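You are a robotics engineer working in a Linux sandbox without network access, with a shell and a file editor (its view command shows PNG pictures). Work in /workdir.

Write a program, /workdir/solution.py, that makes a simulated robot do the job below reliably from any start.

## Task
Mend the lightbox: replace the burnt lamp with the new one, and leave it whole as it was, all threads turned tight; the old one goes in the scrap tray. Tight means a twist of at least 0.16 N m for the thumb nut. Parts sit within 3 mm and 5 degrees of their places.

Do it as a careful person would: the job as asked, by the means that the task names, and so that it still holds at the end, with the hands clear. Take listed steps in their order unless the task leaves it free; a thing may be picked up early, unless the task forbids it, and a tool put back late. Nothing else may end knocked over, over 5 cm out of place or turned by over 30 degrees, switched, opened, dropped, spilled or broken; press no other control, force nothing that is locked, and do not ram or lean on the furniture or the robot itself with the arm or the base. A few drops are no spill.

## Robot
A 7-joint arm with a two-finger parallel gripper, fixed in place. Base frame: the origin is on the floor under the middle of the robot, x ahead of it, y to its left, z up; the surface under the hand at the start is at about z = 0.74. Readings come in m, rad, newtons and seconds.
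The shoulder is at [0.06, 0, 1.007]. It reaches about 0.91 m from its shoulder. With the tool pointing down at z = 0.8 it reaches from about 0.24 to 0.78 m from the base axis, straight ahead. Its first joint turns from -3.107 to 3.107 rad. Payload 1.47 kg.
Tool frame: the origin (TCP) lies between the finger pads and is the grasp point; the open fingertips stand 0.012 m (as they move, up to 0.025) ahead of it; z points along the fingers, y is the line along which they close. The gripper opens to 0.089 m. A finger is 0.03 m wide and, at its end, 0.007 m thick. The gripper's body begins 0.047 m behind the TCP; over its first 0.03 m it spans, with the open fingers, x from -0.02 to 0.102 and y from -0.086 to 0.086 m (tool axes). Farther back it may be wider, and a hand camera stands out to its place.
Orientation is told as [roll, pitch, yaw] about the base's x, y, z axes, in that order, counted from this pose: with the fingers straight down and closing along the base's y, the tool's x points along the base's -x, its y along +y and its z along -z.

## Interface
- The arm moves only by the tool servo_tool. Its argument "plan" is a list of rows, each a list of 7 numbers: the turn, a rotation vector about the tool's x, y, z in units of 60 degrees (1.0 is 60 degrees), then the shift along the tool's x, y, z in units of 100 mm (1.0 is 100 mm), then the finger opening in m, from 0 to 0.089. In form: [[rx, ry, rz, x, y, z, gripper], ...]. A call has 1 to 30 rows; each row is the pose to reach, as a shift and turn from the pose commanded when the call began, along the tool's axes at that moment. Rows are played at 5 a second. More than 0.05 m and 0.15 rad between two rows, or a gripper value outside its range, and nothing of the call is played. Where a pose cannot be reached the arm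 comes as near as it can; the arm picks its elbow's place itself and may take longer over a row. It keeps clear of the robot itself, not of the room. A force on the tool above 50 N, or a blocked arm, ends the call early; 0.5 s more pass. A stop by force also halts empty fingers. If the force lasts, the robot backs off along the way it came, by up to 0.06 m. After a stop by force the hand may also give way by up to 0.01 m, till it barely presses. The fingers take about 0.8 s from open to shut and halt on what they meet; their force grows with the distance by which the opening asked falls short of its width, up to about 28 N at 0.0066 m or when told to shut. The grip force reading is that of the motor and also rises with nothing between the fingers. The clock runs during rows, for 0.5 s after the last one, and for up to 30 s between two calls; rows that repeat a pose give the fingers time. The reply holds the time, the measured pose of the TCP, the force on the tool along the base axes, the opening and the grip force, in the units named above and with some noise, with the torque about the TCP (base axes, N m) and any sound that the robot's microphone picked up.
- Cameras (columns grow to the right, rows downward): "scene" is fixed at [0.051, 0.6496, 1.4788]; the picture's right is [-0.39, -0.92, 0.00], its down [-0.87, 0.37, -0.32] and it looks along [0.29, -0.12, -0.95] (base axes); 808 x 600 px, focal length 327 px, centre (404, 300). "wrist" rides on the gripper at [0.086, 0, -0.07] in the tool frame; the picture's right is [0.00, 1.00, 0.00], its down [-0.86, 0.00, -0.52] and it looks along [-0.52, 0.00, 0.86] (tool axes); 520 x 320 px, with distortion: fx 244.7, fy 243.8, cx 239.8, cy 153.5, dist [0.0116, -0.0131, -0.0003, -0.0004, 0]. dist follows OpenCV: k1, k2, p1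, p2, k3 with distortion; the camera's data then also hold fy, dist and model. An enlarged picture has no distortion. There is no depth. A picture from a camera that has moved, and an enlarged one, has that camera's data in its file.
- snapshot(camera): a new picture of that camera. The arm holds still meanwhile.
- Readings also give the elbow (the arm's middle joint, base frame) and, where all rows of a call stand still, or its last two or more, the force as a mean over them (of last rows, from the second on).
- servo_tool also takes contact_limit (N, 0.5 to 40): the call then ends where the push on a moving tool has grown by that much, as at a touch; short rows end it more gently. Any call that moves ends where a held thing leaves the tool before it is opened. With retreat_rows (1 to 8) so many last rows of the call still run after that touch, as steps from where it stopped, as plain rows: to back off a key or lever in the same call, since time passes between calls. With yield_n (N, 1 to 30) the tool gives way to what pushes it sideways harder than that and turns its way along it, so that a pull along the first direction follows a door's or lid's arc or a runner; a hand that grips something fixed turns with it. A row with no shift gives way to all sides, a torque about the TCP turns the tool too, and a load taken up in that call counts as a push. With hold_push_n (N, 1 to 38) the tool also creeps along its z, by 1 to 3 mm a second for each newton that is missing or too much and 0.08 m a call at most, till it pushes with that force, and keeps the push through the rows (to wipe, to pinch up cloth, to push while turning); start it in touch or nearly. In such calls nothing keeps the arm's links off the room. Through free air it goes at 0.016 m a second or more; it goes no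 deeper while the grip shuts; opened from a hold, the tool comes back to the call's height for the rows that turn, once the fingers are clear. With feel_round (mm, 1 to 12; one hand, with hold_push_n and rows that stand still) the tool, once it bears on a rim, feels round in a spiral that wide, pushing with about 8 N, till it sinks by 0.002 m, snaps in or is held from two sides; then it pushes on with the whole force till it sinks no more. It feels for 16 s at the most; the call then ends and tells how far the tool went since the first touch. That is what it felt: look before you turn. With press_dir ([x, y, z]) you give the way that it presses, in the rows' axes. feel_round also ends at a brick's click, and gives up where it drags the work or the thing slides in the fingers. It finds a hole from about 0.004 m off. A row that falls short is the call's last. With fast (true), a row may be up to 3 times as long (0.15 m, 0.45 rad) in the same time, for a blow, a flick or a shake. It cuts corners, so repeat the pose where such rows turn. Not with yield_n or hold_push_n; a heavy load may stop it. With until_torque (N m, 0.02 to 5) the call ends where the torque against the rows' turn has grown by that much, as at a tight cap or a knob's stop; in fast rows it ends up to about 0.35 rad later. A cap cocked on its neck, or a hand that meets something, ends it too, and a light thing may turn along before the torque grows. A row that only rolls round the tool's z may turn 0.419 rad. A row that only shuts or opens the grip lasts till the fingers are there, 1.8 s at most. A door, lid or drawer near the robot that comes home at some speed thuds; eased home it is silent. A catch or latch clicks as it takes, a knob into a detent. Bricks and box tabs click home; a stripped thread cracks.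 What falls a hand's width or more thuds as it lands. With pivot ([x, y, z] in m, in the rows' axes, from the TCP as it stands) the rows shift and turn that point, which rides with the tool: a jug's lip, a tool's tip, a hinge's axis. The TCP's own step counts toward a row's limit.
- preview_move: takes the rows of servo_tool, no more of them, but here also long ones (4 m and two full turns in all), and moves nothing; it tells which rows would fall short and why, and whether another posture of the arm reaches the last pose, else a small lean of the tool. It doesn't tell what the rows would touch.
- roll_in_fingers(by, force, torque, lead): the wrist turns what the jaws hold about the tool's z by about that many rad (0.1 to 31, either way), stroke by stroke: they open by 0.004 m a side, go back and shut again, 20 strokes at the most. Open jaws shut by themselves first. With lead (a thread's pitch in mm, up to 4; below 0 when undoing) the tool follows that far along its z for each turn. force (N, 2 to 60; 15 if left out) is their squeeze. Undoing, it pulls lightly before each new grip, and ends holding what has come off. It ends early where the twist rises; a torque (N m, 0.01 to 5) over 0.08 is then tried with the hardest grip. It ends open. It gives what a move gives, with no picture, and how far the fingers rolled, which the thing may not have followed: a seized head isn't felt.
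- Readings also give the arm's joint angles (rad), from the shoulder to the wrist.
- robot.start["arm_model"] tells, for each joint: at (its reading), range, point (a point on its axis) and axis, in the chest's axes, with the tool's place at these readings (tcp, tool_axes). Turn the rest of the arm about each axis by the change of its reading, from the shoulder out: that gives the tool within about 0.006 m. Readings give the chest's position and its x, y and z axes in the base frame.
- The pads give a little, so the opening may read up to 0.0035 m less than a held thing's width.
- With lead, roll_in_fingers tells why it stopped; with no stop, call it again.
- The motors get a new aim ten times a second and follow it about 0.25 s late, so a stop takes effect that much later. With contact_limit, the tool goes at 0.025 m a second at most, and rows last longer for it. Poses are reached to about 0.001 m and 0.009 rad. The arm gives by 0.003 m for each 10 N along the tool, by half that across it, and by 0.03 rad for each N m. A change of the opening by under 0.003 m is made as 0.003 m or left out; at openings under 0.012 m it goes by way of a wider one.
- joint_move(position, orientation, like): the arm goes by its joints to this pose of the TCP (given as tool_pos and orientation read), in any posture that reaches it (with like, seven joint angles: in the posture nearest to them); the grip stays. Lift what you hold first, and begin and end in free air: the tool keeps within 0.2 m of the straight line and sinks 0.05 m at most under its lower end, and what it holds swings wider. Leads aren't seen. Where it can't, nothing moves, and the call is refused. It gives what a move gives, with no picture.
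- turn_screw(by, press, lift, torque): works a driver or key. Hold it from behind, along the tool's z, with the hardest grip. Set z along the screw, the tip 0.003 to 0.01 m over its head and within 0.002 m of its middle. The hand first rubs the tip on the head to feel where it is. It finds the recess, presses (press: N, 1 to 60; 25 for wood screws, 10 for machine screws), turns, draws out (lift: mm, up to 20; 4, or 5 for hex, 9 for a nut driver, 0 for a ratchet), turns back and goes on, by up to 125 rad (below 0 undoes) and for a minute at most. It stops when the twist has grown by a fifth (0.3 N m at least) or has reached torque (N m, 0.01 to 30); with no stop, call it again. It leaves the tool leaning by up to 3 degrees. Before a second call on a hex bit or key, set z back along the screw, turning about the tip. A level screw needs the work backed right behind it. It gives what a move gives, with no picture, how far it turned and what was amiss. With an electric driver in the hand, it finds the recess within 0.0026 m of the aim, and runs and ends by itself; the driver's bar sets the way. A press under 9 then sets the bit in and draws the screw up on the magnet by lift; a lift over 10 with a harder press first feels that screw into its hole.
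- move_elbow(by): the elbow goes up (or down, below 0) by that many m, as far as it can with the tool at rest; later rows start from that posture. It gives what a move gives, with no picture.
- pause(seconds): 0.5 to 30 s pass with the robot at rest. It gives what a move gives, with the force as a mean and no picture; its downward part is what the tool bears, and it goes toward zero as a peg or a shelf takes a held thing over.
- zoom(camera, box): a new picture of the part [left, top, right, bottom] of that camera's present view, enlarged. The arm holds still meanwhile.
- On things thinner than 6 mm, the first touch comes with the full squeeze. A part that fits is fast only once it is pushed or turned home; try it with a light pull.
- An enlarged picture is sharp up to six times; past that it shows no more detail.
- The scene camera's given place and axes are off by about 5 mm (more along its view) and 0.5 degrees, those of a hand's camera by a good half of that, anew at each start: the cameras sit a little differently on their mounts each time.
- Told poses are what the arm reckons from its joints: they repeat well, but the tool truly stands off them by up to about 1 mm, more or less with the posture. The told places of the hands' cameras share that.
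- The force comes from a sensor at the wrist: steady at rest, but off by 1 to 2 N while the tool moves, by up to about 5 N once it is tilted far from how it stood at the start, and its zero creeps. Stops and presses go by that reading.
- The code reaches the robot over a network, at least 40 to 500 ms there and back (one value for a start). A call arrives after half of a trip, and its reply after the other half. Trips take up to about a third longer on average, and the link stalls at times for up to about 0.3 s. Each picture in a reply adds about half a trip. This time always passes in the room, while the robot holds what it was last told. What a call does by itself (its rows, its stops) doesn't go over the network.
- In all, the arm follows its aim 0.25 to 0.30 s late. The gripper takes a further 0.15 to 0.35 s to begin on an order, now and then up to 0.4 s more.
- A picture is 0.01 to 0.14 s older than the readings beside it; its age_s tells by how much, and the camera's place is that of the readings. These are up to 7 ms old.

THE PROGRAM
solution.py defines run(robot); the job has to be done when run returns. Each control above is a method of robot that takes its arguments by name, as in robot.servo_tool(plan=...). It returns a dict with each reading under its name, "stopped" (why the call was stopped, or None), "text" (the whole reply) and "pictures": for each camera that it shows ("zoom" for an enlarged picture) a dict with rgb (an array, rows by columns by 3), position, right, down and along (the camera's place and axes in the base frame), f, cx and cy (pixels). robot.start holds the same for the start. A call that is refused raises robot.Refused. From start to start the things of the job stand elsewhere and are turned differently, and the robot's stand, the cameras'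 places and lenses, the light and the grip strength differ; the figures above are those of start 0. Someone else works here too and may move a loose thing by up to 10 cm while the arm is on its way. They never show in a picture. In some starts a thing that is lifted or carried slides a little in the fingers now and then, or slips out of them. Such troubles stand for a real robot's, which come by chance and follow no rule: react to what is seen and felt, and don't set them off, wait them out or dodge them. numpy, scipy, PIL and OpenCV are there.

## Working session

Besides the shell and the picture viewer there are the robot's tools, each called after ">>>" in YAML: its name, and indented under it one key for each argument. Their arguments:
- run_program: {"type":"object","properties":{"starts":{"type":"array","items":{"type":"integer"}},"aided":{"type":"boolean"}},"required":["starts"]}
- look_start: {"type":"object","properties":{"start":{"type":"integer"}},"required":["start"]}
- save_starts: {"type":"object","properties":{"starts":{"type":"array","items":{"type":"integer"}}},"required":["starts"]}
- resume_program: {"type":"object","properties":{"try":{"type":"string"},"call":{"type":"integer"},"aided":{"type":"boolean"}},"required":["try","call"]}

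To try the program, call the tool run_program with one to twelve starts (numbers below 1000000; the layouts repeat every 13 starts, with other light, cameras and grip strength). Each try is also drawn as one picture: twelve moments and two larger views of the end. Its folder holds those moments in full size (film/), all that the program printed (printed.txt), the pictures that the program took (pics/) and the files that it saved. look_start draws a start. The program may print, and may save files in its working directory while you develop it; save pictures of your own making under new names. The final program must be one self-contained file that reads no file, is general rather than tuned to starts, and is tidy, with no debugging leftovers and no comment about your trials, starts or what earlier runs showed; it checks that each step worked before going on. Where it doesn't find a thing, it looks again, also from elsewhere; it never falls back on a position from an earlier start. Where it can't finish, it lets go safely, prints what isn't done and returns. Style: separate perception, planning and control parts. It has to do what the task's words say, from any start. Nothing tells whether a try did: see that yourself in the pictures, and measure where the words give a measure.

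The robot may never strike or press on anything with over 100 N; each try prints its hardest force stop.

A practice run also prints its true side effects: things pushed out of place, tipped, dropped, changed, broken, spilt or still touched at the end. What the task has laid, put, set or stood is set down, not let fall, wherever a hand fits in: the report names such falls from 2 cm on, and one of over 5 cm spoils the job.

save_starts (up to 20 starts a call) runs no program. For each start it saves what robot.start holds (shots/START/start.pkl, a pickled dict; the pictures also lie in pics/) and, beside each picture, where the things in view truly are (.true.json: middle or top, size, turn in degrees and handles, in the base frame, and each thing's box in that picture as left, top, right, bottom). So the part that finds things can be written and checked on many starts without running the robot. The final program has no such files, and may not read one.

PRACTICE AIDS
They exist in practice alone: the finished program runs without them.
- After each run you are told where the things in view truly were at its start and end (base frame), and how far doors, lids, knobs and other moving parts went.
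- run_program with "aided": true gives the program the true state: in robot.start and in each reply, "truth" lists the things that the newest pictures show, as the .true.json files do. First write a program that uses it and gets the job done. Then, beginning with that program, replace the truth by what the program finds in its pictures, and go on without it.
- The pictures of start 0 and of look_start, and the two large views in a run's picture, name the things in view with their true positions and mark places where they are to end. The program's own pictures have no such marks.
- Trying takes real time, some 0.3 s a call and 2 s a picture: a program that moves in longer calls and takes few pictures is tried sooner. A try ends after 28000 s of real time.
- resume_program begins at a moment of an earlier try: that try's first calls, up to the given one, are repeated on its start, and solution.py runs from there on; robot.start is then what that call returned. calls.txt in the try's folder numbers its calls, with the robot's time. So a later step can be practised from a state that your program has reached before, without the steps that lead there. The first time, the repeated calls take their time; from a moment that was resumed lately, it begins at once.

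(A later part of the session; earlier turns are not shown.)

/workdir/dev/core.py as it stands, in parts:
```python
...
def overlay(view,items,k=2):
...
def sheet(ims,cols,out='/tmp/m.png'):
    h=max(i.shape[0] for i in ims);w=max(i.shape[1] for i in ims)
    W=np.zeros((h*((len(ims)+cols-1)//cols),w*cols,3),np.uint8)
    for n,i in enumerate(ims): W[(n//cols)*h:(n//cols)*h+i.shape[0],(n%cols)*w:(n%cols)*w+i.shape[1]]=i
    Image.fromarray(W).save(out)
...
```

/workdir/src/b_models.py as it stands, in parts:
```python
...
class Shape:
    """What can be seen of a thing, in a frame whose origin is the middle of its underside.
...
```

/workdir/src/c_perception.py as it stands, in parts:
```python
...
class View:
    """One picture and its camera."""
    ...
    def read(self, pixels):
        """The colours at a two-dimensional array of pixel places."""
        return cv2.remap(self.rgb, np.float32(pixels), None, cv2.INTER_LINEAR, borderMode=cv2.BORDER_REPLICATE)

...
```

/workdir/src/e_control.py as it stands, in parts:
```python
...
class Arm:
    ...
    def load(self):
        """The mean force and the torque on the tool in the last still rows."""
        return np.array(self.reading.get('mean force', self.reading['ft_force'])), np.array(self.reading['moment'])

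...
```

View /workdir/runs/016_start12/film.png

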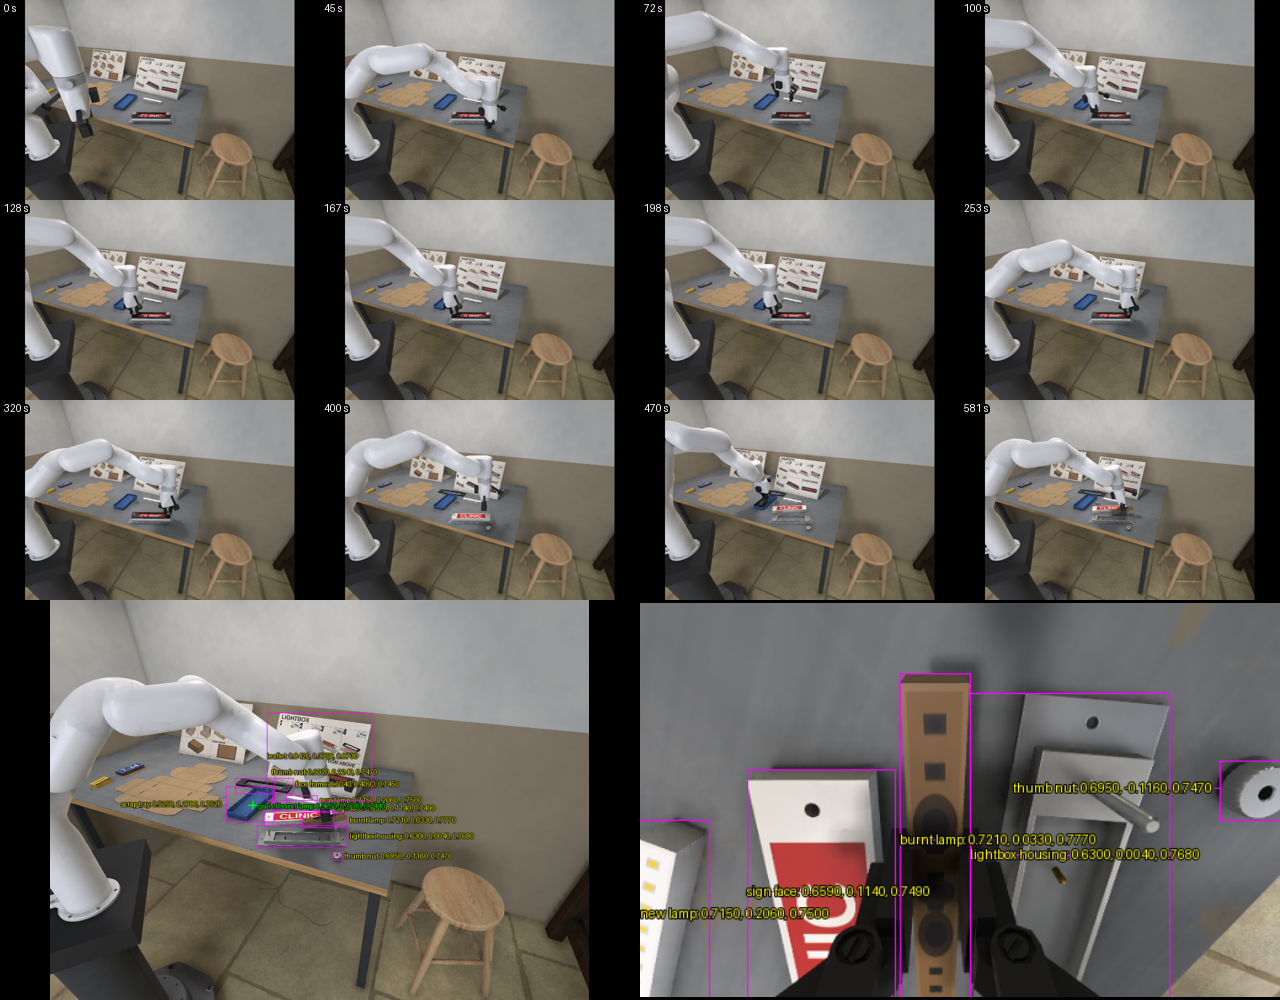

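```bash
cd /workdir/runs/016_start12 && ls; wc log.txt; grep -v '^    T' log.txt | head -90 | cut -c1-230
```

```text
calls.txt
film
film.png
log.txt
pics
printed.txt
rec.pkl
solution.py
  455  9767 59089 log.txt
> survey []
#1 snap
   = find_far lightbox  0.95 (0.6303 0.0087 0.7403 y155.26 t0.03) 6.5s 
#2 servo 28  t 14.1 [0.5187, -0.3031, 1.05] [-0.002, 0.681, 2.559] F [0.09, -0.01, 0.01] M [0.02, 0.01, 0.01] g 0.0197 0.0 q3,7 -0.279 0.084 
#3 snap
#4 servo 15  t 18.0 [0.6005, -0.1008, 1.0501] [0.002, 0.675, 2.96] F [0.2, 0.22, -0.11] M [0.02, 0.05, -0.01] g 0.0197 0.0 q3,7 -0.105 0.028 
#5 snap
#6 servo 15  t 22.0 [0.5965, 0.1176, 1.0506] [0.002, 0.68, -2.929] F [0.2, 0.22, 0.1] M [-0.01, 0.04, -0.03] g 0.0197 0.0 q3,7 0.075 -0.012 
#7 snap
#8 servo 15  t 25.9 [0.5083, 0.3175, 1.0507] [-0.001, 0.677, -2.523] F [0.26, 0.27, 0.33] M [-0.02, 0.04, -0.02] g 0.0197 0.1 q3,7 0.243 -0.086 
#9 snap
   = find_far lightbox  0.9 (0.6319 0.0017 0.7436 y155.80 t0.16) 6.6s 
   = find_far scrap tray  0.95 (0.5206 0.2795 0.7359 y45.30 t0.09) 2.6s 
   = find_far new lamp  0.88 (0.7133 0.2065 0.7457 y135.25 t0.07) 2.3s 
> feel_table []
#10 servo 27  t 45.2 [0.6913, -0.1181, 0.7845] [0.0, 0.002, -3.137] F [0.37, -0.07, -0.18] M [-0.02, 0.01, 0.0] g 0.0197 0.1 q3,7 -0.199 -0.29 
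#11 servo 27 {'contact_limit': 2.5} t 48.9 [0.6918, -0.1177, 0.7648] [0.0, 0.002, -3.137] F [0.1, 0.2, 0.6] M [-0.02, 0.03, -0.01] g 0.0197 0.1 q3,7 -0.194 -0.291 ["stopped in row 15: the force on the tool changed by as much as wa
#12 servo 3  t 50.2 [0.6918, -0.1178, 0.7852] [0.0, 0.002, -3.137] F [-0.07, 0.05, 0.05] M [-0.01, 0.01, 0.0] g 0.0197 0.1 q3,7 -0.197 -0.288 
> calibrate []
#13 servo 27  t 57.5 [0.6486, 0.0379, 0.9007] [-0.002, 0.001, 1.143] F [-0.01, 0.07, -0.08] M [-0.01, 0.01, -0.01] g 0.0888 0.1 q3,7 -0.564 1.873 
#14 move_ 0 {'by': 0.3} t 58.7 [0.6487, 0.0379, 0.9008] [0.0, 0.001, 1.143] F [0.0, 0.1, 0.0] M [0.0, 0.0, -0.01] g 0.0888 0.0 q3,7 -0.367 1.944 ['out of reach, approached as far as the arm can: row 1']
#15 snap
   = find_near lightbox 0.02 0.82 (0.6308 -0.0003 0.7446 y155.65 t0.12) 1.9s 
#16 servo 19  t 65.4 [0.678, -0.0368, 0.8594] [0.0, -0.002, 2.445] F [0.07, 0.18, -0.12] M [-0.04, -0.01, 0.0] g 0.0888 0.0 q3,7 -0.147 0.579 
#17 snap
   = find_near lightbox 0.02 0.79 (0.6332 0.0010 0.7447 y155.60 t0.32) 2.2s 
#18 servo 18  t 72.2 [0.6028, 0.036, 0.9003] [-0.003, -0.002, -2.438] F [-0.04, 0.09, -0.13] M [0.01, -0.03, -0.01] g 0.0888 0.2 q3,7 0.103 -0.614 
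#19 snap
   = find_near lightbox 0.02 0.8 (0.6326 0.0051 0.7444 y155.67 t0.17) 2.1s 
#20 servo 18  t 78.9 [0.6069, 0.0564, 0.86] [-0.004, 0.004, -1.14] F [0.07, 0.16, -0.11] M [0.01, 0.01, 0.0] g 0.0888 0.0 q3,7 0.29 -1.806 
#21 snap
   = find_near lightbox 0.02 0.75 (0.6296 0.0047 0.7444 y155.58 t0.13) 2.0s 
   calib [ 0.6 -0.5  4.9 -2.5 -0.5  6.7] (0.6309 0.0026 0.7403 y155.29 t0.00) level 0.7403000000000001
> remove ['thumb nut']
> unscrew ['thumb nut']
> locate ['lightbox', '']
#22 servo 27  t 87.5 [0.7036, -0.0304, 0.865] [-0.003, -0.002, 2.714] F [-0.08, 0.05, -0.29] M [-0.01, -0.02, 0.0] g 0.0888 0.0 q3,7 -0.154 0.318 
#23 snap
   = find_near lightbox 0.012 0.81 (0.6309 0.0029 0.7402 y155.22 t0.06) 0.3s 
> reach_down ['thumb nut', '(0.5346 0.0473 0.8118 y5.69 t0.00)', '']
#24 servo 14  t 92.4 [0.5341, 0.0471, 0.8335] [-0.004, -0.002, -3.042] F [-0.08, 0.24, -0.2] M [-0.01, -0.01, -0.01] g 0.0377 0.0 q3,7 -0.049 -0.017 
> settle ['(0.5346 0.0473 0.8338 y5.69 t0.00)']
#25 servo 3  t 93.7 [0.5353, 0.0478, 0.8345] [-0.004, 0.0, -3.042] F [0.0, 0.09, -0.31] M [0.0, -0.02, 0.0] g 0.0377 0.0 q3,7 -0.049 -0.016 
#26 servo 3  t 95.0 [0.5348, 0.0466, 0.8333] [-0.004, -0.002, -3.042] F [0.11, 0.0, -0.23] M [-0.01, 0.01, 0.0] g 0.0372 0.1 q3,7 -0.049 -0.019 
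#27 servo 3  t 96.3 [0.5345, 0.0483, 0.8332] [-0.004, -0.002, -3.042] F [0.07, -0.08, -0.17] M [0.02, 0.01, -0.01] g 0.0372 0.0 q3,7 -0.049 -0.016 
#28 servo 3  t 97.6 [0.5339, 0.047, 0.8343] [-0.004, -0.002, -3.042] F [-0.01, 0.06, -0.11] M [-0.01, 0.01, 0.0] g 0.0377 0.0 q3,7 -0.049 -0.017 
   settled [-0.8  0.2 -0.5  4.  -2.  -0.2]
#29 servo 8 {'contact_limit': 3.0} t 99.9 [0.5342, 0.047, 0.8122] [-0.004, -0.002, -3.042] F [0.0, 0.0, -0.2] M [0.01, 0.0, 0.0] g 0.0372 0.0 q3,7 -0.047 -0.021 
#30 servo 2  t 101.4 [0.5342, 0.047, 0.8125] [-0.004, -0.002, -3.042] F [-0.05, -0.15, -0.02] M [0.02, -0.01, 0.0] g 0.0259 27.6 q3,7 -0.047 -0.021 
#31 roll_ 0 {'by': -0.8, 'force': 40, 'torque': 0.6, 'lead': -1.0} t 107.4 [0.5345, 0.0469, 0.8126] [-0.005, -0.001, -2.241] F [-0.04, -0.26, -0.2] M [0.03, 0.0, 0.01] g 0.0389 0.0 q3,7 0.061 -0.789 ['fingers rolled: -0.803', 'str
#32 servo 2  t 109.0 [0.5345, 0.0469, 0.8126] [-0.005, -0.001, -2.241] F [-0.06, -0.06, -0.21] M [0.04, -0.01, 0.01] g 0.036 0.0 q3,7 0.061 -0.789 
#33 servo 9  t 111.5 [0.5344, 0.0473, 0.8127] [0.002, -0.002, -1.543] F [-0.19, -0.06, 0.01] M [0.02, 0.0, 0.0] g 0.036 0.1 q3,7 0.155 -1.45 
#34 servo 10  t 115.0 [0.5346, 0.0469, 0.8128] [-0.002, -0.002, 1.736] F [1.2, 0.1, -0.4] M [0.02, -0.02, -0.01] g 0.0252 28.0 q3,7 -0.229 1.431 
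#35 servo 9  t 117.5 [0.5348, 0.0472, 0.8133] [0.002, 0.0, -1.541] F [-0.5, -1.0, -0.2] M [0.0, -0.05, -0.02] g 0.0252 28.6 q3,7 0.176 -1.45 
#36 servo 10  t 121.4 [0.5346, 0.0479, 0.8133] [-0.002, 0.0, 1.737] F [0.0, 0.2, -0.2] M [0.02, 0.0, -0.03] g 0.0259 28.2 q3,7 -0.211 1.443 
#37 servo 9  t 123.9 [0.535, 0.0471, 0.8139] [0.002, 0.0, -1.541] F [0.3, -0.6, -0.4] M [0.02, 0.05, -0.03] g 0.0259 28.1 q3,7 0.19 -1.445 
#38 servo 10  t 128.0 [0.5351, 0.0471, 0.8139] [-0.002, 0.0, 1.737] F [-0.6, 0.0, -0.2] M [-0.01, 0.05, -0.02] g 0.0259 27.1 q3,7 -0.199 1.447 
#39 servo 9  t 130.6 [0.5349, 0.0476, 0.8143] [0.003, 0.002, -1.546] F [0.3, 0.8, 0.3] M [0.03, 0.2, -0.02] g 0.0259 28.0 q3,7 0.202 -1.44 
#40 servo 10  t 134.5 [0.535, 0.0475, 0.8144] [-0.004, 0.0, 1.74] F [-0.2, 0.0, -0.2] M [0.0, 0.07, -0.03] g 0.0257 28.5 q3,7 -0.187 1.447 
#41 servo 9  t 137.0 [0.5349, 0.0471, 0.815] [0.0, 0.002, -1.543] F [0.2, -0.4, -0.5] M [-0.02, 0.02, -0.03] g 0.0252 27.6 q3,7 0.209 -1.442 
#42 servo 10  t 141.1 [0.5347, 0.0474, 0.8147] [-0.004, 0.0, 1.737] F [1.2, 0.2, -0.6] M [-0.03, -0.05, -0.01] g 0.0257 27.7 q3,7 -0.178 1.454 
#43 servo 9  t 143.6 [0.5348, 0.0472, 0.8152] [0.004, 0.0, -1.538] F [0.2, -0.2, -0.4] M [-0.07, 0.02, -0.03] g 0.0257 28.1 q3,7 0.216 -1.442 
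#44 servo 10  t 147.7 [0.535, 0.0474, 0.8154] [-0.002, -0.001, 1.739] F [-0.6, 0.2, -0.3] M [0.0, 0.04, -0.02] g 0.0259 27.5 q3,7 -0.169 1.452 
#45 servo 9  t 150.2 [0.5351, 0.0474, 0.8157] [0.0, 0.0, -1.541] F [0.2, -0.3, -0.6] M [0.02, 0.01, -0.02] g 0.0259 27.7 q3,7 0.222 -1.436 
#46 servo 10  t 154.3 [0.5348, 0.047, 0.8157] [-0.005, 0.0, 1.74] F [0.4, 0.0, -0.4] M [-0.01, 0.0, -0.02] g 0.0259 28.0 q3,7 -0.164 1.452 
#47 servo 9  t 156.8 [0.5346, 0.0477, 0.8162] [0.0, 0.002, -1.541] F [-0.1, 0.5, -0.1] M [-0.01, -0.02, -0.02] g 0.0259 27.6 q3,7 0.225 -1.438 
#48 servo 10  t 160.7 [0.5342, 0.0472, 0.8161] [-0.003, 0.0, 1.74] F [0.0, 0.2, -0.4] M [-0.04, 0.01, 0.0] g 0.0252 27.5 q3,7 -0.161 1.456 
#49 servo 9  t 163.3 [0.5343, 0.0473, 0.8166] [0.002, 0.001, -1.543] F [0.2, 0.1, -0.6] M [-0.01, 0.01, 0.0] g 0.0252 27.8 q3,7 0.168 -1.456 
#50 servo 10  t 167.4 [0.5345, 0.0471, 0.8166] [-0.002, 0.004, 1.74] F [1.4, -0.9, -0.7] M [-0.03, -0.01, 0.0] g 0.0257 27.7 q3,7 -0.208 1.445 
#51 servo 9  t 169.9 [0.5347, 0.0477, 0.8174] [0.0, 0.002, -1.541] F [0.1, -0.2, -0.4] M [-0.02, 0.0, -0.01] g 0.0257 28.4 q3,7 0.185 -1.45 
#52 servo 10  t 173.8 [0.5343, 0.0476, 0.8171] [-0.004, 0.0, 1.736] F [0.2, 0.2, -0.4] M [-0.02, -0.02, -0.03] g 0.0259 28.3 q3,7 -0.192 1.452 
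#53 servo 9  t 176.3 [0.5346, 0.0473, 0.8176] [0.0, -0.003, -1.544] F [0.1, -0.8, -0.3] M [-0.05, 0.02, 0.0] g 0.0259 28.3 q3,7 0.194 -1.438 
#54 servo 10  t 180.4 [0.5345, 0.048, 0.8176] [-0.001, 0.001, 1.739] F [-0.1, 0.0, -0.5] M [-0.01, 0.02, 0.0] g 0.0257 27.9 q3,7 -0.18 1.456 
#55 servo 9  t 182.9 [0.5347, 0.047, 0.8181] [0.002, 0.0, -1.539] F [-0.1, -0.3, -0.5] M [-0.02, -0.04, -0.01] g 0.0257 28.3 q3,7 0.204 -1.445 
#56 servo 10  t 187.2 [0.5347, 0.0471, 0.8184] [-0.002, -0.002, 1.735] F [-0.5, -0.1, -0.3] M [-0.01, -0.03, -0.02] g 0.0252 27.7 q3,7 -0.169 1.457 
#57 servo 9  t 189.8 [0.5347, 0.0478, 0.8187] [0.002, 0.002, -1.543] F [-1.1, -0.4, 0.5] M [0.0, -0.05, 0.03] g 0.0252 27.8 q3,7 0.213 -1.442 
#58 servo 3  t 191.1 [0.5347, 0.0478, 0.8187] [0.002, 0.002, -1.545] F [-0.25, 0.03, -0.32] M [0.01, -0.02, 0.02] g 0.0252 27.9 q3,7 0.211 -1.44 
#59 servo 4  t 192.6 [0.5346, 0.0477, 0.8187] [0.002, 0.002, -1.545] F [1.01, 0.0, -5.22] M [0.0, -0.04, 0.01] g 0.0252 28.3 q3,7 0.211 -1.44 
#60 servo 3  t 193.9 [0.5346, 0.0477, 0.8187] [0.002, 0.002, -1.545] F [-1.44, -0.09, -0.37] M [-0.01, 0.0, 0.0] g 0.0252 27.9 q3,7 0.211 -1.44 
#61 servo 10  t 198.2 [0.5345, 0.0476, 0.8191] [-0.002, 0.002, 1.737] F [-0.4, 0.2, 0.0] M [-0.04, -0.05, -0.01] g 0.0257 28.0 q3,7 -0.162 1.461 
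#62 servo 9  t 200.7 [0.5345, 0.0479, 0.8194] [0.002, 0.002, -1.539] F [-0.4, 0.3, -0.4] M [-0.01, -0.04, 0.0] g 0.0257 27.1 q3,7 0.216 -1.443 
#63 servo 3  t 202.0 [0.5347, 0.0475, 0.8194] [0.002, 0.002, -1.543] F [-0.3, 0.24, -0.42] M [-0.01, -0.04, 0.0] g 0.0257 28.1 q3,7 0.216 -1.442 
#64 servo 4  t 203.4 [0.5346, 0.0476, 0.8213] [0.002, 0.002, -1.543] F [-0.29, 0.13, -0.51] M [-0.02, -0.03, -0.01] g 0.0257 27.3 q3,7 0.216 -1.443 
#65 servo 3  t 204.8 [0.5348, 0.0475, 0.8193] [0.002, 0.002, -1.543] F [-0.22, 0.11, 0.15] M [-0.01, -0.02, -0.01] g 0.0257 27.6 q3,7 0.216 -1.442 
#66 servo 2  t 205.8 [0.5348, 0.0475, 0.8193] [0.002, 0.002, -1.543] F [-0.14, 0.08, 0.02] M [0.0, -0.01, -0.01] g 0.0257 28.0 q3,7 0.216 -1.442 
> lift ['thumb nut', '(0.0000 -0.0000 0.0275 y-0.00 t0.00)']
#67 servo 6  t 207.7 [0.5349, 0.0471, 0.8395] [0.002, 0.002, -1.543] F [-0.39, 0.2, -0.45] M [-0.01, -0.06, 0.0] g 0.0257 28.1 q3,7 0.222 -1.454 
> park []
> set_down ['(0.6009 0.2229 0.7403 y0.29 t0.00)']
#68 servo 23  t 214.2 [0.6007, 0.2229, 0.7802] [0.002, 0.003, -3.136] F [-0.04, 0.18, -0.74] M [-0.02, 0.0, 0.01] g 0.0257 28.5 q3,7 -0.005 0.387 
```

```bash
cd /workdir/runs/016_start12 && grep -v '^    T' log.txt | sed -n '91,112p;150,275p' | cut -c1-200 | sed 's/ q3,7.*\[/ [/'
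```

```text
#69 snap
   = find_in_hand thumb nut  0.84 (0.5996 0.2223 0.7502 y0.24 t3.20) 0.0s d [ -0.2  -0.3  -2.4  -0.  -52.4  -0. ]
#70 servo 3  t 215.7 [0.603, 0.2235, 0.7783] [0.0, -0.051, -3.136] F [-0.21, 0.0, -0.61] M [0.0, -0.02, -0.01] g 0.0257 27.8 q3,7 0.007 0.367 
#71 servo 11 {'contact_limit': 2.5} t 218.1 [0.6034, 0.2235, 0.7697] [0.0, -0.051, -3.136] F [-0.1, -0.2, 0.0] M [0.02, 0.03, 0.0] g 0.0257 27.9 ["stopped in row 9: the force on the t
> let_go ['(0.6009 0.2229 0.7403 y0.29 t0.00)']
#72 servo 2  t 219.6 [0.6034, 0.2235, 0.7697] [0.0, -0.051, -3.136] F [-0.08, -0.02, -0.2] M [0.0, 0.0, 0.0] g 0.0329 0.0 q3,7 0.007 0.367 
#73 servo 5  t 221.3 [0.603, 0.2233, 0.7917] [0.0, -0.051, -3.136] F [-0.2, -0.14, -0.41] M [0.01, -0.01, 0.01] g 0.0329 0.0 q3,7 0.007 0.367 
> remove ['thumb nut']
> unscrew ['thumb nut']
> locate ['lightbox', '']
#74 servo 17  t 226.5 [0.7024, -0.0313, 0.8652] [0.001, 0.002, 2.709] F [-0.05, -0.03, -0.26] M [0.0, -0.01, 0.01] g 0.0888 0.0 q3,7 -0.147 0.328 
#75 snap
   = find_near lightbox 0.012 0.83 (0.6304 0.0035 0.7406 y155.26 t0.06) 0.3s 
> reach_down ['thumb nut', '(0.7267 -0.0408 0.8118 y-3.51 t0.00)', '']
#76 servo 11  t 230.8 [0.7255, -0.0411, 0.8337] [-0.002, 0.007, 3.082] F [-0.05, 0.13, -0.29] M [-0.01, -0.02, 0.0] g 0.0367 0.1 q3,7 -0.072 -0.033 
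> settle ['(0.7267 -0.0408 0.8338 y-3.51 t0.00)']
#77 servo 3  t 232.1 [0.7267, -0.0415, 0.8339] [-0.002, 0.007, 3.082] F [-0.1, 0.11, -0.34] M [0.01, 0.0, 0.01] g 0.0367 0.0 q3,7 -0.072 -0.033 
#78 servo 3  t 233.4 [0.7271, -0.0405, 0.8339] [-0.002, 0.007, 3.082] F [-0.13, 0.11, -0.31] M [0.01, -0.01, 0.01] g 0.0367 0.0 q3,7 -0.072 -0.031 
#79 servo 3  t 234.7 [0.7257, -0.0411, 0.8339] [-0.002, 0.007, 3.082] F [-0.08, -0.01, -0.33] M [-0.01, 0.0, 0.0] g 0.0367 0.0 q3,7 -0.072 -0.033 
#80 servo 3  t 236.0 [0.7269, -0.0406, 0.8338] [-0.002, 0.007, 3.082] F [-0.07, 0.15, -0.3] M [-0.03, -0.01, 0.01] g 0.0367 0.0 q3,7 -0.07 -0.031 
   settled [ 0.2 -0.3  0.   2.   7.  -1.6]
#81 servo 8 {'contact_limit': 3.0} t 238.3 [0.7273, -0.0403, 0.8117] [-0.002, 0.005, 3.082] F [-0.1, 0.0, -0.4] M [0.02, -0.01, 0.01] g 0.0367 0.0 q3,7 -0.068 -0.033 
> lift ['thumb nut', '(0.0000 -0.0000 0.0275 y-0.00 t0.00)']
#119 servo 6  t 346.6 [0.7263, -0.0409, 0.8382] [0.006, -0.002, -1.708] F [0.13, -0.17, -0.64] M [0.03, 0.01, 0.01] g 0.0252 28.2 q3,7 0.243 -1.393 
> park []
> set_down ['(0.6904 -0.1165 0.7403 y0.35 t0.00)']
#120 servo 19  t 352.2 [0.6903, -0.1166, 0.7799] [0.0, 0.003, -3.138] F [0.41, -0.36, -0.9] M [0.04, 0.04, 0.0] g 0.0252 28.1 q3,7 -0.024 -0.201 
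#121 snap
   = find_in_hand thumb nut  0.78 (0.6854 -0.1173 0.7475 y0.22 t0.94) 0.1s d [ -3.9  -0.6  -4.4  -0.2 -12.   -0. ]
#122 servo 3  t 353.8 [0.6943, -0.1162, 0.7799] [0.003, -0.01, -3.138] F [0.09, -0.29, -0.67] M [0.03, 0.0, 0.0] g 0.0252 27.3 q3,7 -0.028 -0.192 
#123 servo 11 {'contact_limit': 2.5} t 356.8 [0.6946, -0.1161, 0.7678] [0.003, -0.01, -3.138] F [-0.2, -0.1, -0.1] M [0.03, 0.02, 0.0] g 0.0252 27.7 ["stopped in row 11: the force o
> let_go ['(0.6904 -0.1165 0.7403 y0.35 t0.00)']
#124 servo 2  t 358.3 [0.6947, -0.1161, 0.7678] [0.003, -0.01, -3.138] F [0.11, -0.22, -0.51] M [0.04, 0.03, 0.0] g 0.0331 0.0 q3,7 -0.028 -0.194 
#125 servo 5  t 360.0 [0.6941, -0.1161, 0.7898] [0.003, -0.01, -3.138] F [0.08, -0.27, -0.42] M [0.05, 0.01, 0.0] g 0.0331 0.2 q3,7 -0.028 -0.192 
> remove ['face frame']
> locate ['lightbox', '']
#126 servo 13  t 364.4 [0.7031, -0.0305, 0.8654] [-0.002, 0.0, 2.709] F [0.1, -0.13, -0.69] M [0.04, 0.02, 0.0] g 0.0888 0.1 q3,7 -0.089 0.349 
#127 snap
   = find_near lightbox 0.012 0.88 (0.6299 0.0032 0.7405 y155.17 t0.06) 0.2s 
> reach_down ['face frame', '(0.6480 -0.0052 0.7978 y-24.83 t0.00)', '']
#128 servo 10  t 368.2 [0.6483, -0.0053, 0.8158] [-0.002, -0.002, 2.709] F [0.11, -0.22, -0.55] M [0.04, 0.02, 0.0] g 0.072 0.1 q3,7 -0.086 0.382 
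> settle ['(0.6480 -0.0052 0.8158 y-24.83 t0.00)']
#129 servo 3  t 369.5 [0.6471, -0.005, 0.8158] [-0.002, -0.002, 2.709] F [0.07, -0.26, -0.55] M [0.05, 0.02, -0.01] g 0.072 0.1 q3,7 -0.086 0.384 
#130 servo 3  t 370.8 [0.6482, -0.0055, 0.8156] [-0.002, -0.002, 2.709] F [0.14, -0.25, -0.57] M [0.03, 0.01, -0.01] g 0.072 0.0 q3,7 -0.086 0.382 
#131 servo 3  t 372.2 [0.6482, -0.0055, 0.8157] [-0.002, -0.002, 2.709] F [0.11, -0.27, -0.57] M [0.06, 0.03, -0.01] g 0.072 0.2 q3,7 -0.086 0.382 
#132 servo 3  t 373.5 [0.6482, -0.0055, 0.8157] [-0.002, -0.002, 2.709] F [0.16, -0.26, -0.56] M [0.05, 0.02, 0.0] g 0.072 0.0 q3,7 -0.086 0.382 
   settled [ 0.3  0.2  0.1  2.  -2.  -0.8]
#133 servo 6 {'contact_limit': 3.0} t 375.4 [0.648, -0.0045, 0.7977] [-0.002, -0.002, 2.709] F [0.4, -0.1, -0.7] M [0.03, 0.06, 0.01] g 0.072 0.1 q3,7 -0.082 0.382 
#134 servo 2  t 377.6 [0.6481, -0.0046, 0.798] [-0.004, -0.002, 2.709] F [0.26, -0.27, -0.46] M [0.09, 0.1, 0.03] g 0.0559 27.7 q3,7 -0.082 0.38 
> lift ['face frame', '(-0.0200 0.0000 0.0235 y180.00 t0.00)']
#135 servo 7  t 379.7 [0.6487, -0.005, 0.8283] [-0.002, 0.0, 2.709] F [0.19, -0.16, -1.3] M [0.03, 0.02, 0.01] g 0.0559 27.3 q3,7 -0.086 0.386 
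> park []
> set_down ['(0.6199 0.3932 0.7403 y140.00 t0.00)']
#136 servo 21  t 385.7 [0.6351, 0.3808, 0.7768] [-0.002, -0.004, 2.449] F [0.38, 0.02, -1.78] M [0.03, 0.0, 0.01] g 0.0559 27.7 q3,7 -0.042 1.257 
#137 snap
   = find_in_hand face frame  0.81 (0.6355 0.3801 0.7527 y140.34 t0.20) 1.0s d [-21.5   0.1  -0.5  -0.1   2.9   1.7]
#138 servo 4  t 388.4 [0.6188, 0.3948, 0.7735] [-0.004, -0.004, 2.438] F [0.07, -0.06, -1.62] M [0.04, 0.01, 0.0] g 0.0559 27.8 q3,7 -0.042 1.295 
#139 servo 11 {'contact_limit': 2.5} t 391.1 [0.6194, 0.3949, 0.7642] [-0.004, 0.0, 2.44] F [0.2, -0.1, -0.3] M [-0.01, -0.09, 0.03] g 0.0559 28.0 ["stopped in row 10: the force on t
> let_go ['(0.6199 0.3932 0.7403 y140.00 t0.00)']
#140 servo 2  t 392.6 [0.6188, 0.3955, 0.7641] [-0.002, -0.009, 2.44] F [0.09, -0.33, -0.63] M [0.08, 0.03, -0.01] g 0.0631 0.0 q3,7 -0.038 1.293 
#141 servo 4  t 394.1 [0.6189, 0.3944, 0.7825] [-0.002, -0.009, 2.44] F [0.02, -0.36, -0.61] M [0.09, 0.01, 0.0] g 0.0631 0.1 q3,7 -0.04 1.292 
> remove ['sign face']
> locate ['lightbox', '']
#142 servo 22  t 400.2 [0.7029, -0.0306, 0.8639] [-0.004, -0.007, 2.709] F [-0.01, -0.42, -0.75] M [0.08, 0.02, 0.0] g 0.0888 0.1 q3,7 -0.08 0.349 
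#143 snap
   = find_near lightbox 0.012 0.86 (0.6299 0.0035 0.7407 y155.06 t0.18) 0.2s 
> reach_down ['sign face', '(0.6480 -0.0049 0.7823 y-24.94 t0.00)', '']
#144 servo 10  t 403.8 [0.6482, -0.0046, 0.8077] [0.004, -0.002, 2.709] F [0.02, -0.29, -0.87] M [0.04, 0.01, 0.0] g 0.0679 0.0 q3,7 -0.079 0.391 
> settle ['(0.6480 -0.0049 0.8083 y-24.94 t0.00)']
#145 servo 5  t 405.4 [0.6481, -0.0055, 0.8081] [0.004, -0.002, 2.709] F [-0.01, -0.26, -0.83] M [0.06, -0.01, 0.0] g 0.0679 0.1 q3,7 -0.08 0.389 
#146 servo 5  t 407.1 [0.6486, -0.0048, 0.8081] [0.004, -0.002, 2.707] F [-0.04, -0.14, -0.83] M [0.07, -0.01, 0.0] g 0.0679 0.1 q3,7 -0.08 0.393 
#147 servo 3  t 408.4 [0.6474, -0.0045, 0.8083] [0.004, -0.002, 2.707] F [-0.02, -0.28, -0.89] M [0.06, 0.01, 0.0] g 0.0679 0.0 q3,7 -0.08 0.393 
#148 servo 3  t 409.8 [0.6482, -0.0058, 0.8081] [0.004, -0.002, 2.707] F [-0.01, -0.26, -0.95] M [0.05, 0.01, 0.0] g 0.0679 0.0 q3,7 -0.08 0.391 
   settled [ 0.5  0.7  0.2 -4.  -2.  -0.6]
#149 servo 9 {'contact_limit': 3.0} t 412.3 [0.6477, -0.0055, 0.782] [0.004, -0.003, 2.707] F [0.0, -0.3, -0.8] M [0.05, 0.0, 0.0] g 0.0679 0.1 q3,7 -0.077 0.389 
#150 servo 2  t 414.5 [0.6476, -0.0054, 0.7821] [0.005, -0.002, 2.709] F [0.0, -0.37, -0.38] M [-0.05, -0.2, -0.02] g 0.0521 27.8 q3,7 -0.077 0.387 
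> lift ['sign face', '(-0.0200 -0.0000 0.0260 y180.00 t0.00)']
#151 servo 10  t 417.2 [0.6484, -0.0056, 0.8309] [0.005, -0.002, 2.707] F [0.04, -0.2, -1.82] M [0.04, 0.01, 0.0] g 0.0521 28.1 q3,7 -0.082 0.393 
> park []
> set_down ['(0.6599 0.1135 0.7403 y160.00 t0.00)']
#152 servo 13  t 421.1 [0.6786, 0.1059, 0.7785] [0.0, -0.005, 2.796] F [0.21, -0.33, -2.17] M [0.07, -0.03, -0.01] g 0.0521 27.7 q3,7 -0.028 0.497 
#153 snap
   = find_in_hand sign face  0.83 (0.6597 0.1126 0.7532 y160.31 t1.46) 1.0s d [ -1.    0.    1.    0.1 -20.6   2.9]
#154 servo 3  t 423.5 [0.6771, 0.1068, 0.7736] [0.0, 0.012, 2.796] F [0.33, -0.29, -1.94] M [0.06, 0.01, 0.0] g 0.0521 28.0 q3,7 -0.033 0.508 
#155 servo 11 {'contact_limit': 2.5} t 425.7 [0.6769, 0.1069, 0.7671] [0.002, 0.007, 2.796] F [-0.1, -0.2, -0.1] M [0.07, 0.26, 0.02] g 0.0521 27.9 ["stopped in row 8: the force on t
> let_go ['(0.6599 0.1135 0.7403 y160.00 t0.00)']
#156 servo 2  t 427.0 [0.6767, 0.107, 0.7671] [0.002, 0.016, 2.796] F [0.08, -0.25, -0.64] M [0.06, 0.03, 0.0] g 0.0583 0.1 q3,7 -0.035 0.51 
#157 servo 5  t 428.7 [0.6768, 0.107, 0.7931] [0.002, 0.016, 2.796] F [0.02, -0.25, -0.76] M [0.05, 0.03, 0.0] g 0.0583 0.1 q3,7 -0.037 0.51 
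> remove ['burnt lamp']
> locate ['lightbox', '']
#158 servo 14  t 433.1 [0.7008, -0.0306, 0.8661] [0.0, 0.009, 2.702] F [0.13, -0.31, -0.62] M [0.05, 0.03, 0.01] g 0.0883 0.0 q3,7 -0.086 0.36 
#159 snap
   = find_near lightbox 0.012 0.87 (0.6298 0.0033 0.7406 y155.09 t0.08) 0.2s 
> reach_down ['burnt lamp', '(0.6370 -0.0001 0.7778 y-24.91 t0.00)', '']
#160 servo 11  t 437.6 [0.6364, -0.0001, 0.8056] [0.0, 0.009, 2.704] F [0.12, -0.27, -0.71] M [0.05, 0.03, 0.0] g 0.024 0.0 q3,7 -0.079 0.405 
> settle ['(0.6370 -0.0001 0.8058 y-24.91 t0.00)']
#161 servo 5  t 439.3 [0.6364, -0.0002, 0.8057] [0.0, 0.009, 2.704] F [0.11, -0.37, -0.66] M [0.08, 0.04, -0.01] g 0.024 0.0 q3,7 -0.079 0.405 
#162 servo 5  t 441.0 [0.6379, 0.0002, 0.806] [0.0, 0.009, 2.704] F [0.06, -0.26, -0.66] M [0.05, 0.03, 0.0] g 0.024 0.0 q3,7 -0.079 0.407 
#163 servo 5  t 442.7 [0.6366, -0.0003, 0.8059] [0.0, 0.009, 2.705] F [0.13, -0.35, -0.81] M [0.06, -0.01, -0.01] g 0.024 0.0 q3,7 -0.079 0.405 
#164 servo 3  t 444.0 [0.6366, -0.0004, 0.8059] [0.0, 0.009, 2.704] F [0.07, -0.36, -0.78] M [0.07, 0.03, -0.01] g 0.024 0.1 q3,7 -0.079 0.405 
   settled [-0.2  0.4 -0.1 -0.   9.   2.7]
#165 servo 10 {'contact_limit': 3.0} t 446.7 [0.6372, -0.0004, 0.7778] [0.0, 0.009, 2.704] F [0.0, -0.4, -0.8] M [0.06, 0.01, 0.01] g 0.024 0.0 q3,7 -0.075 0.401 
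#166 servo 2  t 448.2 [0.6372, -0.0003, 0.7778] [0.0, 0.009, 2.705] F [0.05, -0.25, -0.66] M [0.06, 0.02, 0.02] g 0.018 28.1 q3,7 -0.075 0.401 
> lift ['burnt lamp', '(-0.0080 0.0000 0.0335 y180.00 t0.00)']
#167 servo 6  t 450.1 [0.6371, -0.0004, 0.7969] [0.0, 0.009, 2.704] F [-0.04, -0.4, -1.08] M [0.07, 0.0, 0.01] g 0.018 27.7 q3,7 -0.077 0.403 
> locate ['scrap tray']
#168 servo 23  t 455.5 [0.4723, 0.3573, 0.8386] [0.005, 0.009, -2.356] F [-0.02, -0.25, -1.21] M [0.08, 0.02, 0.0] g 0.018 27.8 q3,7 0.288 0.038 
#169 snap
   = find_in_hand burnt lamp  0.93 (0.4667 0.3521 0.8062 y-135.16 t0.35) 0.0s d [ -1.    0.2   1.4  -0.  -13.2  -2.5]
   = find_near scrap tray 0.012 0.72 (0.5256 0.2772 0.7395 y44.73 t0.06) 0.1s 
> set_down ['(0.5256 0.2772 0.7443 y-135.27 t0.00)']
#170 servo 11  t 458.7 [0.531, 0.2822, 0.7871] [0.009, 0.016, -2.363] F [0.18, -0.37, -1.28] M [0.07, 0.02, 0.0] g 0.018 28.1 q3,7 0.227 -0.117 
#171 snap
   = find_in_hand burnt lamp  0.72 (0.5216 0.2725 0.7495 y-135.59 t10.62) 0.6s d [   6.2   -0.    -5.2   -0.1 -188.7    1.5]
#172 servo 4  t 461.0 [0.5314, 0.2814, 0.7924] [0.009, 0.201, -2.363] F [-0.05, -0.11, 2.22] M [-0.11, 0.18, 0.0] g 0.018 28.0 q3,7 0.257 -0.161 
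#173 servo 11 {'contact_limit': 2.5} t 462.3 [0.5313, 0.2814, 0.7923] [0.007, 0.202, -2.363] F [0.3, -0.3, 0.1] M [0.02, 0.04, 0.02] g 0.018 27.6 ["stopped in row 3: the force on the
#174 servo 3  t 463.6 [0.5282, 0.2815, 0.8028] [-0.002, 0.206, -2.363] F [-0.07, -0.28, -0.75] M [0.09, -0.02, 0.0] g 0.018 28.1 q3,7 0.279 -0.182 
!! set_down the burnt lamp found no level footing
!! remove the burnt lamp found no level footing
> remove ['burnt lamp']
> locate ['scrap tray']
#175 servo 11  t 466.6 [0.4757, 0.3544, 0.84] [-0.002, 0.009, -2.361] F [-0.11, -0.45, -1.17] M [0.08, -0.02, 0.0] g 0.018 27.7 q3,7 0.3 0.033 
#176 snap
   = find_in_hand burnt lamp  0.87 (0.4658 0.3447 0.8012 y-135.37 t11.07) 0.0s d [-0.2  0.  -1.1 -0.   0.4 -0.2]
   = find_near scrap tray 0.012 0.68 (0.5242 0.2781 0.7398 y46.01 t0.04) 0.1s 
   = find_near scrap tray 0.15 0.71 (0.5240 0.2783 0.7398 y45.91 t0.05) 0.5s 
> set_down ['(0.5240 0.2783 0.7443 y-134.09 t0.00)']
#177 servo 11  t 470.3 [0.5261, 0.282, 0.7959] [0.003, 0.203, -2.339] F [-0.02, -0.3, -1.24] M [0.07, 0.0, 0.0] g 0.018 27.9 q3,7 0.274 -0.195 
#178 snap
   = find_in_hand burnt lamp  0.66 (0.5241 0.2797 0.7495 y-134.49 t3.70) 0.4s d [ -2.8   0.3  -5.9   0.2 -66.5  -6.3]
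#179 servo 3  t 472.3 [0.5233, 0.2782, 0.7982] [0.0, 0.274, -2.332] F [-0.07, -0.16, -0.86] M [0.06, 0.0, -0.01] g 0.018 28.4 q3,7 0.311 -0.25 
#180 servo 11 {'contact_limit': 2.5} t 473.6 [0.5225, 0.2788, 0.7974] [0.0, 0.273, -2.332] F [-0.1, -0.4, -0.2] M [0.05, 0.0, 0.0] g 0.018 28.5 ["stopped in row 3: the force on the t
#181 servo 3  t 474.9 [0.5233, 0.278, 0.8106] [0.003, 0.265, -2.332] F [-0.06, -0.43, -1.07] M [0.07, 0.01, 0.0] g 0.018 27.7 q3,7 0.318 -0.251 
!! set_down the burnt lamp found no level footing
!! remove the burnt lamp found no level footing
> remove ['burnt lamp']
> locate ['scrap tray']
#182 servo 11  t 477.9 [0.4732, 0.3551, 0.8406] [0.0, 0.003, -2.34] F [0.04, -0.38, -1.16] M [0.08, 0.01, 0.0] g 0.018 27.6 q3,7 0.318 0.023 
#183 snap
   = find_in_hand burnt lamp  0.83 (0.4660 0.3475 0.7993 y-134.31 t10.83) 0.6s d [-0.7 -0.2  4.   0.2 74.3  4.7]
   = find_near scrap tray 0.012 0.76 (0.5235 0.2791 0.7398 y45.12 t0.05) 0.1s 
> set_down ['(0.5235 0.2791 0.7443 y-134.88 t0.00)']
#184 servo 11  t 481.6 [0.525, 0.2799, 0.7983] [-0.002, 0.196, -2.351] F [0.02, -0.39, -1.14] M [0.08, 0.0, 0.0] g 0.018 28.1 q3,7 0.286 -0.185 
#185 snap
   = find_in_hand burnt lamp  0.65 (0.5226 0.2773 0.7500 y-135.28 t3.93) 0.5s d [  0.9   0.4  -5.5   0.2 -70.1  -7.3]
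#186 servo 3  t 483.7 [0.5226, 0.278, 0.7998] [0.005, 0.265, -2.346] F [0.15, -0.24, -0.7] M [0.07, -0.01, 0.0] g 0.018 28.0 q3,7 0.302 -0.209 
#187 servo 11 {'contact_limit': 2.5} t 485.4 [0.5231, 0.2783, 0.7968] [0.007, 0.265, -2.345] F [0.5, -0.3, -0.3] M [0.05, 0.07, 0.02] g 0.018 28.1 ["stopped in row 5: the force on th
#188 servo 3  t 486.6 [0.5226, 0.2796, 0.8116] [-0.002, 0.262, -2.339] F [0.04, -0.28, -0.97] M [0.08, 0.0, 0.0] g 0.018 27.4 q3,7 0.328 -0.236 
```

```bash
cd /workdir/runs/016_start12 && ls pics | tr '\n' ' '; grep -A1 -E '^#(69|121|137|153|169|171|176|178) snap' log.txt | cut -c1-700; sed -n '165,175p' calls.txt | cut -c1-200
```

```text
000_scene.json 000_scene.png 000_wrist.json 000_wrist.png 001_scene.json 001_scene.png 004_wrist.json 004_wrist.png 006_wrist.json 006_wrist.png 009_wrist.json 009_wrist.png 011_wrist.json 011_wrist.png 019_wrist.json 019_wrist.png 022_wrist.json 022_wrist.png 025_wrist.json 025_wrist.png 028_wrist.json 028_wrist.png 031_wrist.json 031_wrist.png 091_wrist.json 091_wrist.png 098_wrist.json 098_wrist.png 151_wrist.json 151_wrist.png 158_wrist.json 158_wrist.png 169_wrist.json 169_wrist.png 176_wrist.json 176_wrist.png 186_wrist.json 186_wrist.png 193_wrist.json 193_wrist.png 204_wrist.json 204_wrist.png 206_wrist.json 206_wrist.png 211_wrist.json 211_wrist.png 214_wrist.json 214_wrist.png 219_wrist.json 219_wrist.png 221_wrist.json 221_wrist.png 226_wrist.json 226_wrist.png 228_wrist.json 228_wrist.png 231_wrist.json 231_wrist.png 233_wrist.json 233_wrist.png 235_wrist.json 235_wrist.png 237_wrist.json 237_wrist.png 242_wrist.json 242_wrist.png 244_wrist.json 244_wrist.png 250_wrist.json 250_wrist.png 252_wrist.json 252_wrist.png 254_wrist.json 254_wrist.png 256_wrist.json 256_wrist.png 261_wrist.json 261_wrist.png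 266_wrist.json 266_wrist.png 272_wrist.json 272_wrist.png 277_wrist.json 277_wrist.png 282_wrist.json 282_wrist.png 287_wrist.json 287_wrist.png #69 snap
    T [('lightbox ', [0.631, 0.004, 0.768], -25.0, 0), ('new lamp', [0.715, 0.206, 0.75], -45.0, 0), ('sign face', [0.631, 0.004, 0.765], -25.0, 0), ('face fram', [0.631, 0.004, 0.779], -25.0, 0), ('thumb nut', [0.601, 0.223, 0.758], 7.0, 0), ('thumb nut', [0.727, -0.04, 0.791], -25.0, 0), ('scrap tra', [0.525, 0.278, 0.752], -45.0, 0)]
--
#121 snap
    T [('lightbox ', [0.63, 0.004, 0.768], -25.0, 0), ('new lamp', [0.715, 0.206, 0.75], -45.0, 0), ('sign face', [0.631, 0.004, 0.765], -25.0, 0), ('face fram', [0.631, 0.004, 0.779], -25.0, 0), ('thumb nut', [0.602, 0.224, 0.747], 8.0, 0), ('thumb nut', [0.691, -0.116, 0.759], 15.0, 0), ('scrap tra', [0.525, 0.278, 0.752], -45.0, 0)]
--
#137 snap
    T [('lightbox ', [0.63, 0.004, 0.768], -25.0, 0), ('new lamp', [0.715, 0.206, 0.75], -45.0, 0), ('sign face', [0.631, 0.004, 0.765], -25.0, 0), ('face fram', [0.62, 0.394, 0.758], -40.0, 0), ('thumb nut', [0.602, 0.224, 0.747], 8.0, 0), ('thumb nut', [0.695, -0.116, 0.747], 15.0, 0), ('scrap tra', [0.525, 0.278, 0.752], -45.0, 0)]
--
#153 snap
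    T [('lightbox ', [0.63, 0.004, 0.768], -25.0, 0), ('new lamp', [0.715, 0.206, 0.75], -45.0, 0), ('sign face', [0.66, 0.113, 0.761], -20.0, 0), ('face fram', [0.604, 0.409, 0.745], -40.0, 0), ('thumb nut', [0.602, 0.224, 0.747], 8.0, 0), ('thumb nut', [0.695, -0.116, 0.747], 15.0, 0), ('burnt lam', [0.631, 0.004, 0.754], -25.0, 0), ('scrap tra', [0.525, 0.278, 0.752], -45.0, 0)]
--
#169 snap
    T [('lightbox ', [0.63, 0.004, 0.768], -25.0, 0), ('new lamp', [0.715, 0.206, 0.75], -45.0, 0), ('sign face', [0.659, 0.114, 0.749], -20.0, 0), ('face fram', [0.604, 0.409, 0.745], -40.0, 0), ('thumb nut', [0.602, 0.224, 0.747], 8.0, 0), ('thumb nut', [0.695, -0.116, 0.747], 15.0, 0), ('burnt lam', [0.466, 0.352, 0.815], 45.0, 0), ('scrap tra', [0.525, 0.278, 0.752], -45.0, 0)]
--
#171 snap
    T [('lightbox ', [0.63, 0.004, 0.768], -25.0, 0), ('new lamp', [0.715, 0.206, 0.75], -45.0, 0), ('sign face', [0.659, 0.114, 0.749], -20.0, 0), ('face fram', [0.604, 0.409, 0.745], -40.0, 0), ('thumb nut', [0.602, 0.224, 0.747], 8.0, 0), ('thumb nut', [0.695, -0.116, 0.747], 15.0, 0), ('burnt lam', [0.526, 0.277, 0.763], 45.0, 1), ('scrap tra', [0.525, 0.278, 0.752], -45.0, 0)]
--
#176 snap
    T [('lightbox ', [0.63, 0.004, 0.768], -25.0, 0), ('new lamp', [0.715, 0.206, 0.75], -45.0, 0), ('sign face', [0.659, 0.114, 0.749], -20.0, 0), ('face fram', [0.604, 0.409, 0.745], -40.0, 0), ('thumb nut', [0.602, 0.224, 0.747], 8.0, 0), ('thumb nut', [0.695, -0.116, 0.747], 15.0, 0), ('burnt lam', [0.47, 0.349, 0.816], 45.0, 1), ('scrap tra', [0.525, 0.278, 0.752], -45.0, 0)]
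--
#178 snap
    T [('lightbox ', [0.63, 0.004, 0.768], -25.0, 0), ('new lamp', [0.715, 0.206, 0.75], -45.0, 0), ('sign face', [0.659, 0.114, 0.749], -20.0, 0), ('face fram', [0.604, 0.409, 0.745], -40.0, 0), ('thumb nut', [0.602, 0.224, 0.747], 8.0, 0), ('thumb nut', [0.695, -0.116, 0.747], 15.0, 0), ('burnt lam', [0.524, 0.28, 0.771], 46.0, 11), ('scrap tra', [0.525, 0.278, 0.752], -45.0, 0)]
165 446.7 s servo_tool
166 448.2 s servo_tool
167 450.1 s servo_tool
168 455.5 s servo_tool
169 455.7 s snapshot
170 458.7 s servo_tool
171 458.9 s snapshot
172 461.0 s servo_tool
173 462.3 s servo_tool
174 463.6 s servo_tool
175 466.6 s servo_tool
```

```bash
cd /workdir && cat >> dev/core.py <<'E'
def loadrec(d):
    R=pickle.load(open(d+'/rec.pkl','rb'))
    for r in R['rec']:
        v=View.__new__(View); v.__dict__.update(r['view']); v.rgb=np.float32(v.rgb); r['view']=v
        s=Shape(); s.__dict__.update(r['shape']); r['shape']=s
    return R
E
cat > dev/v1.py <<'E'
exec(open('/workdir/dev/core.py').read())
R=loadrec(sys.argv[1]); ns=[int(a) for a in sys.argv[3:]]
ims=[]
for r in R['rec']:
    if r['n'] in ns and r['fn']==('find_in_hand' if sys.argv[2]=='h' else 'find_near'):
        v=r['view']
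        if sys.argv[2]=='h':
            ims.append(overlay(v,[(r['shape'],r['args'][0])],1.5))
        ims.append(overlay(v,[(r['shape'],r['result'][1])],1.5))
sheet(ims,2)
E
python dev/v1.py runs/016_start12 h 69 121 137 171
```

```text
(no output)
```

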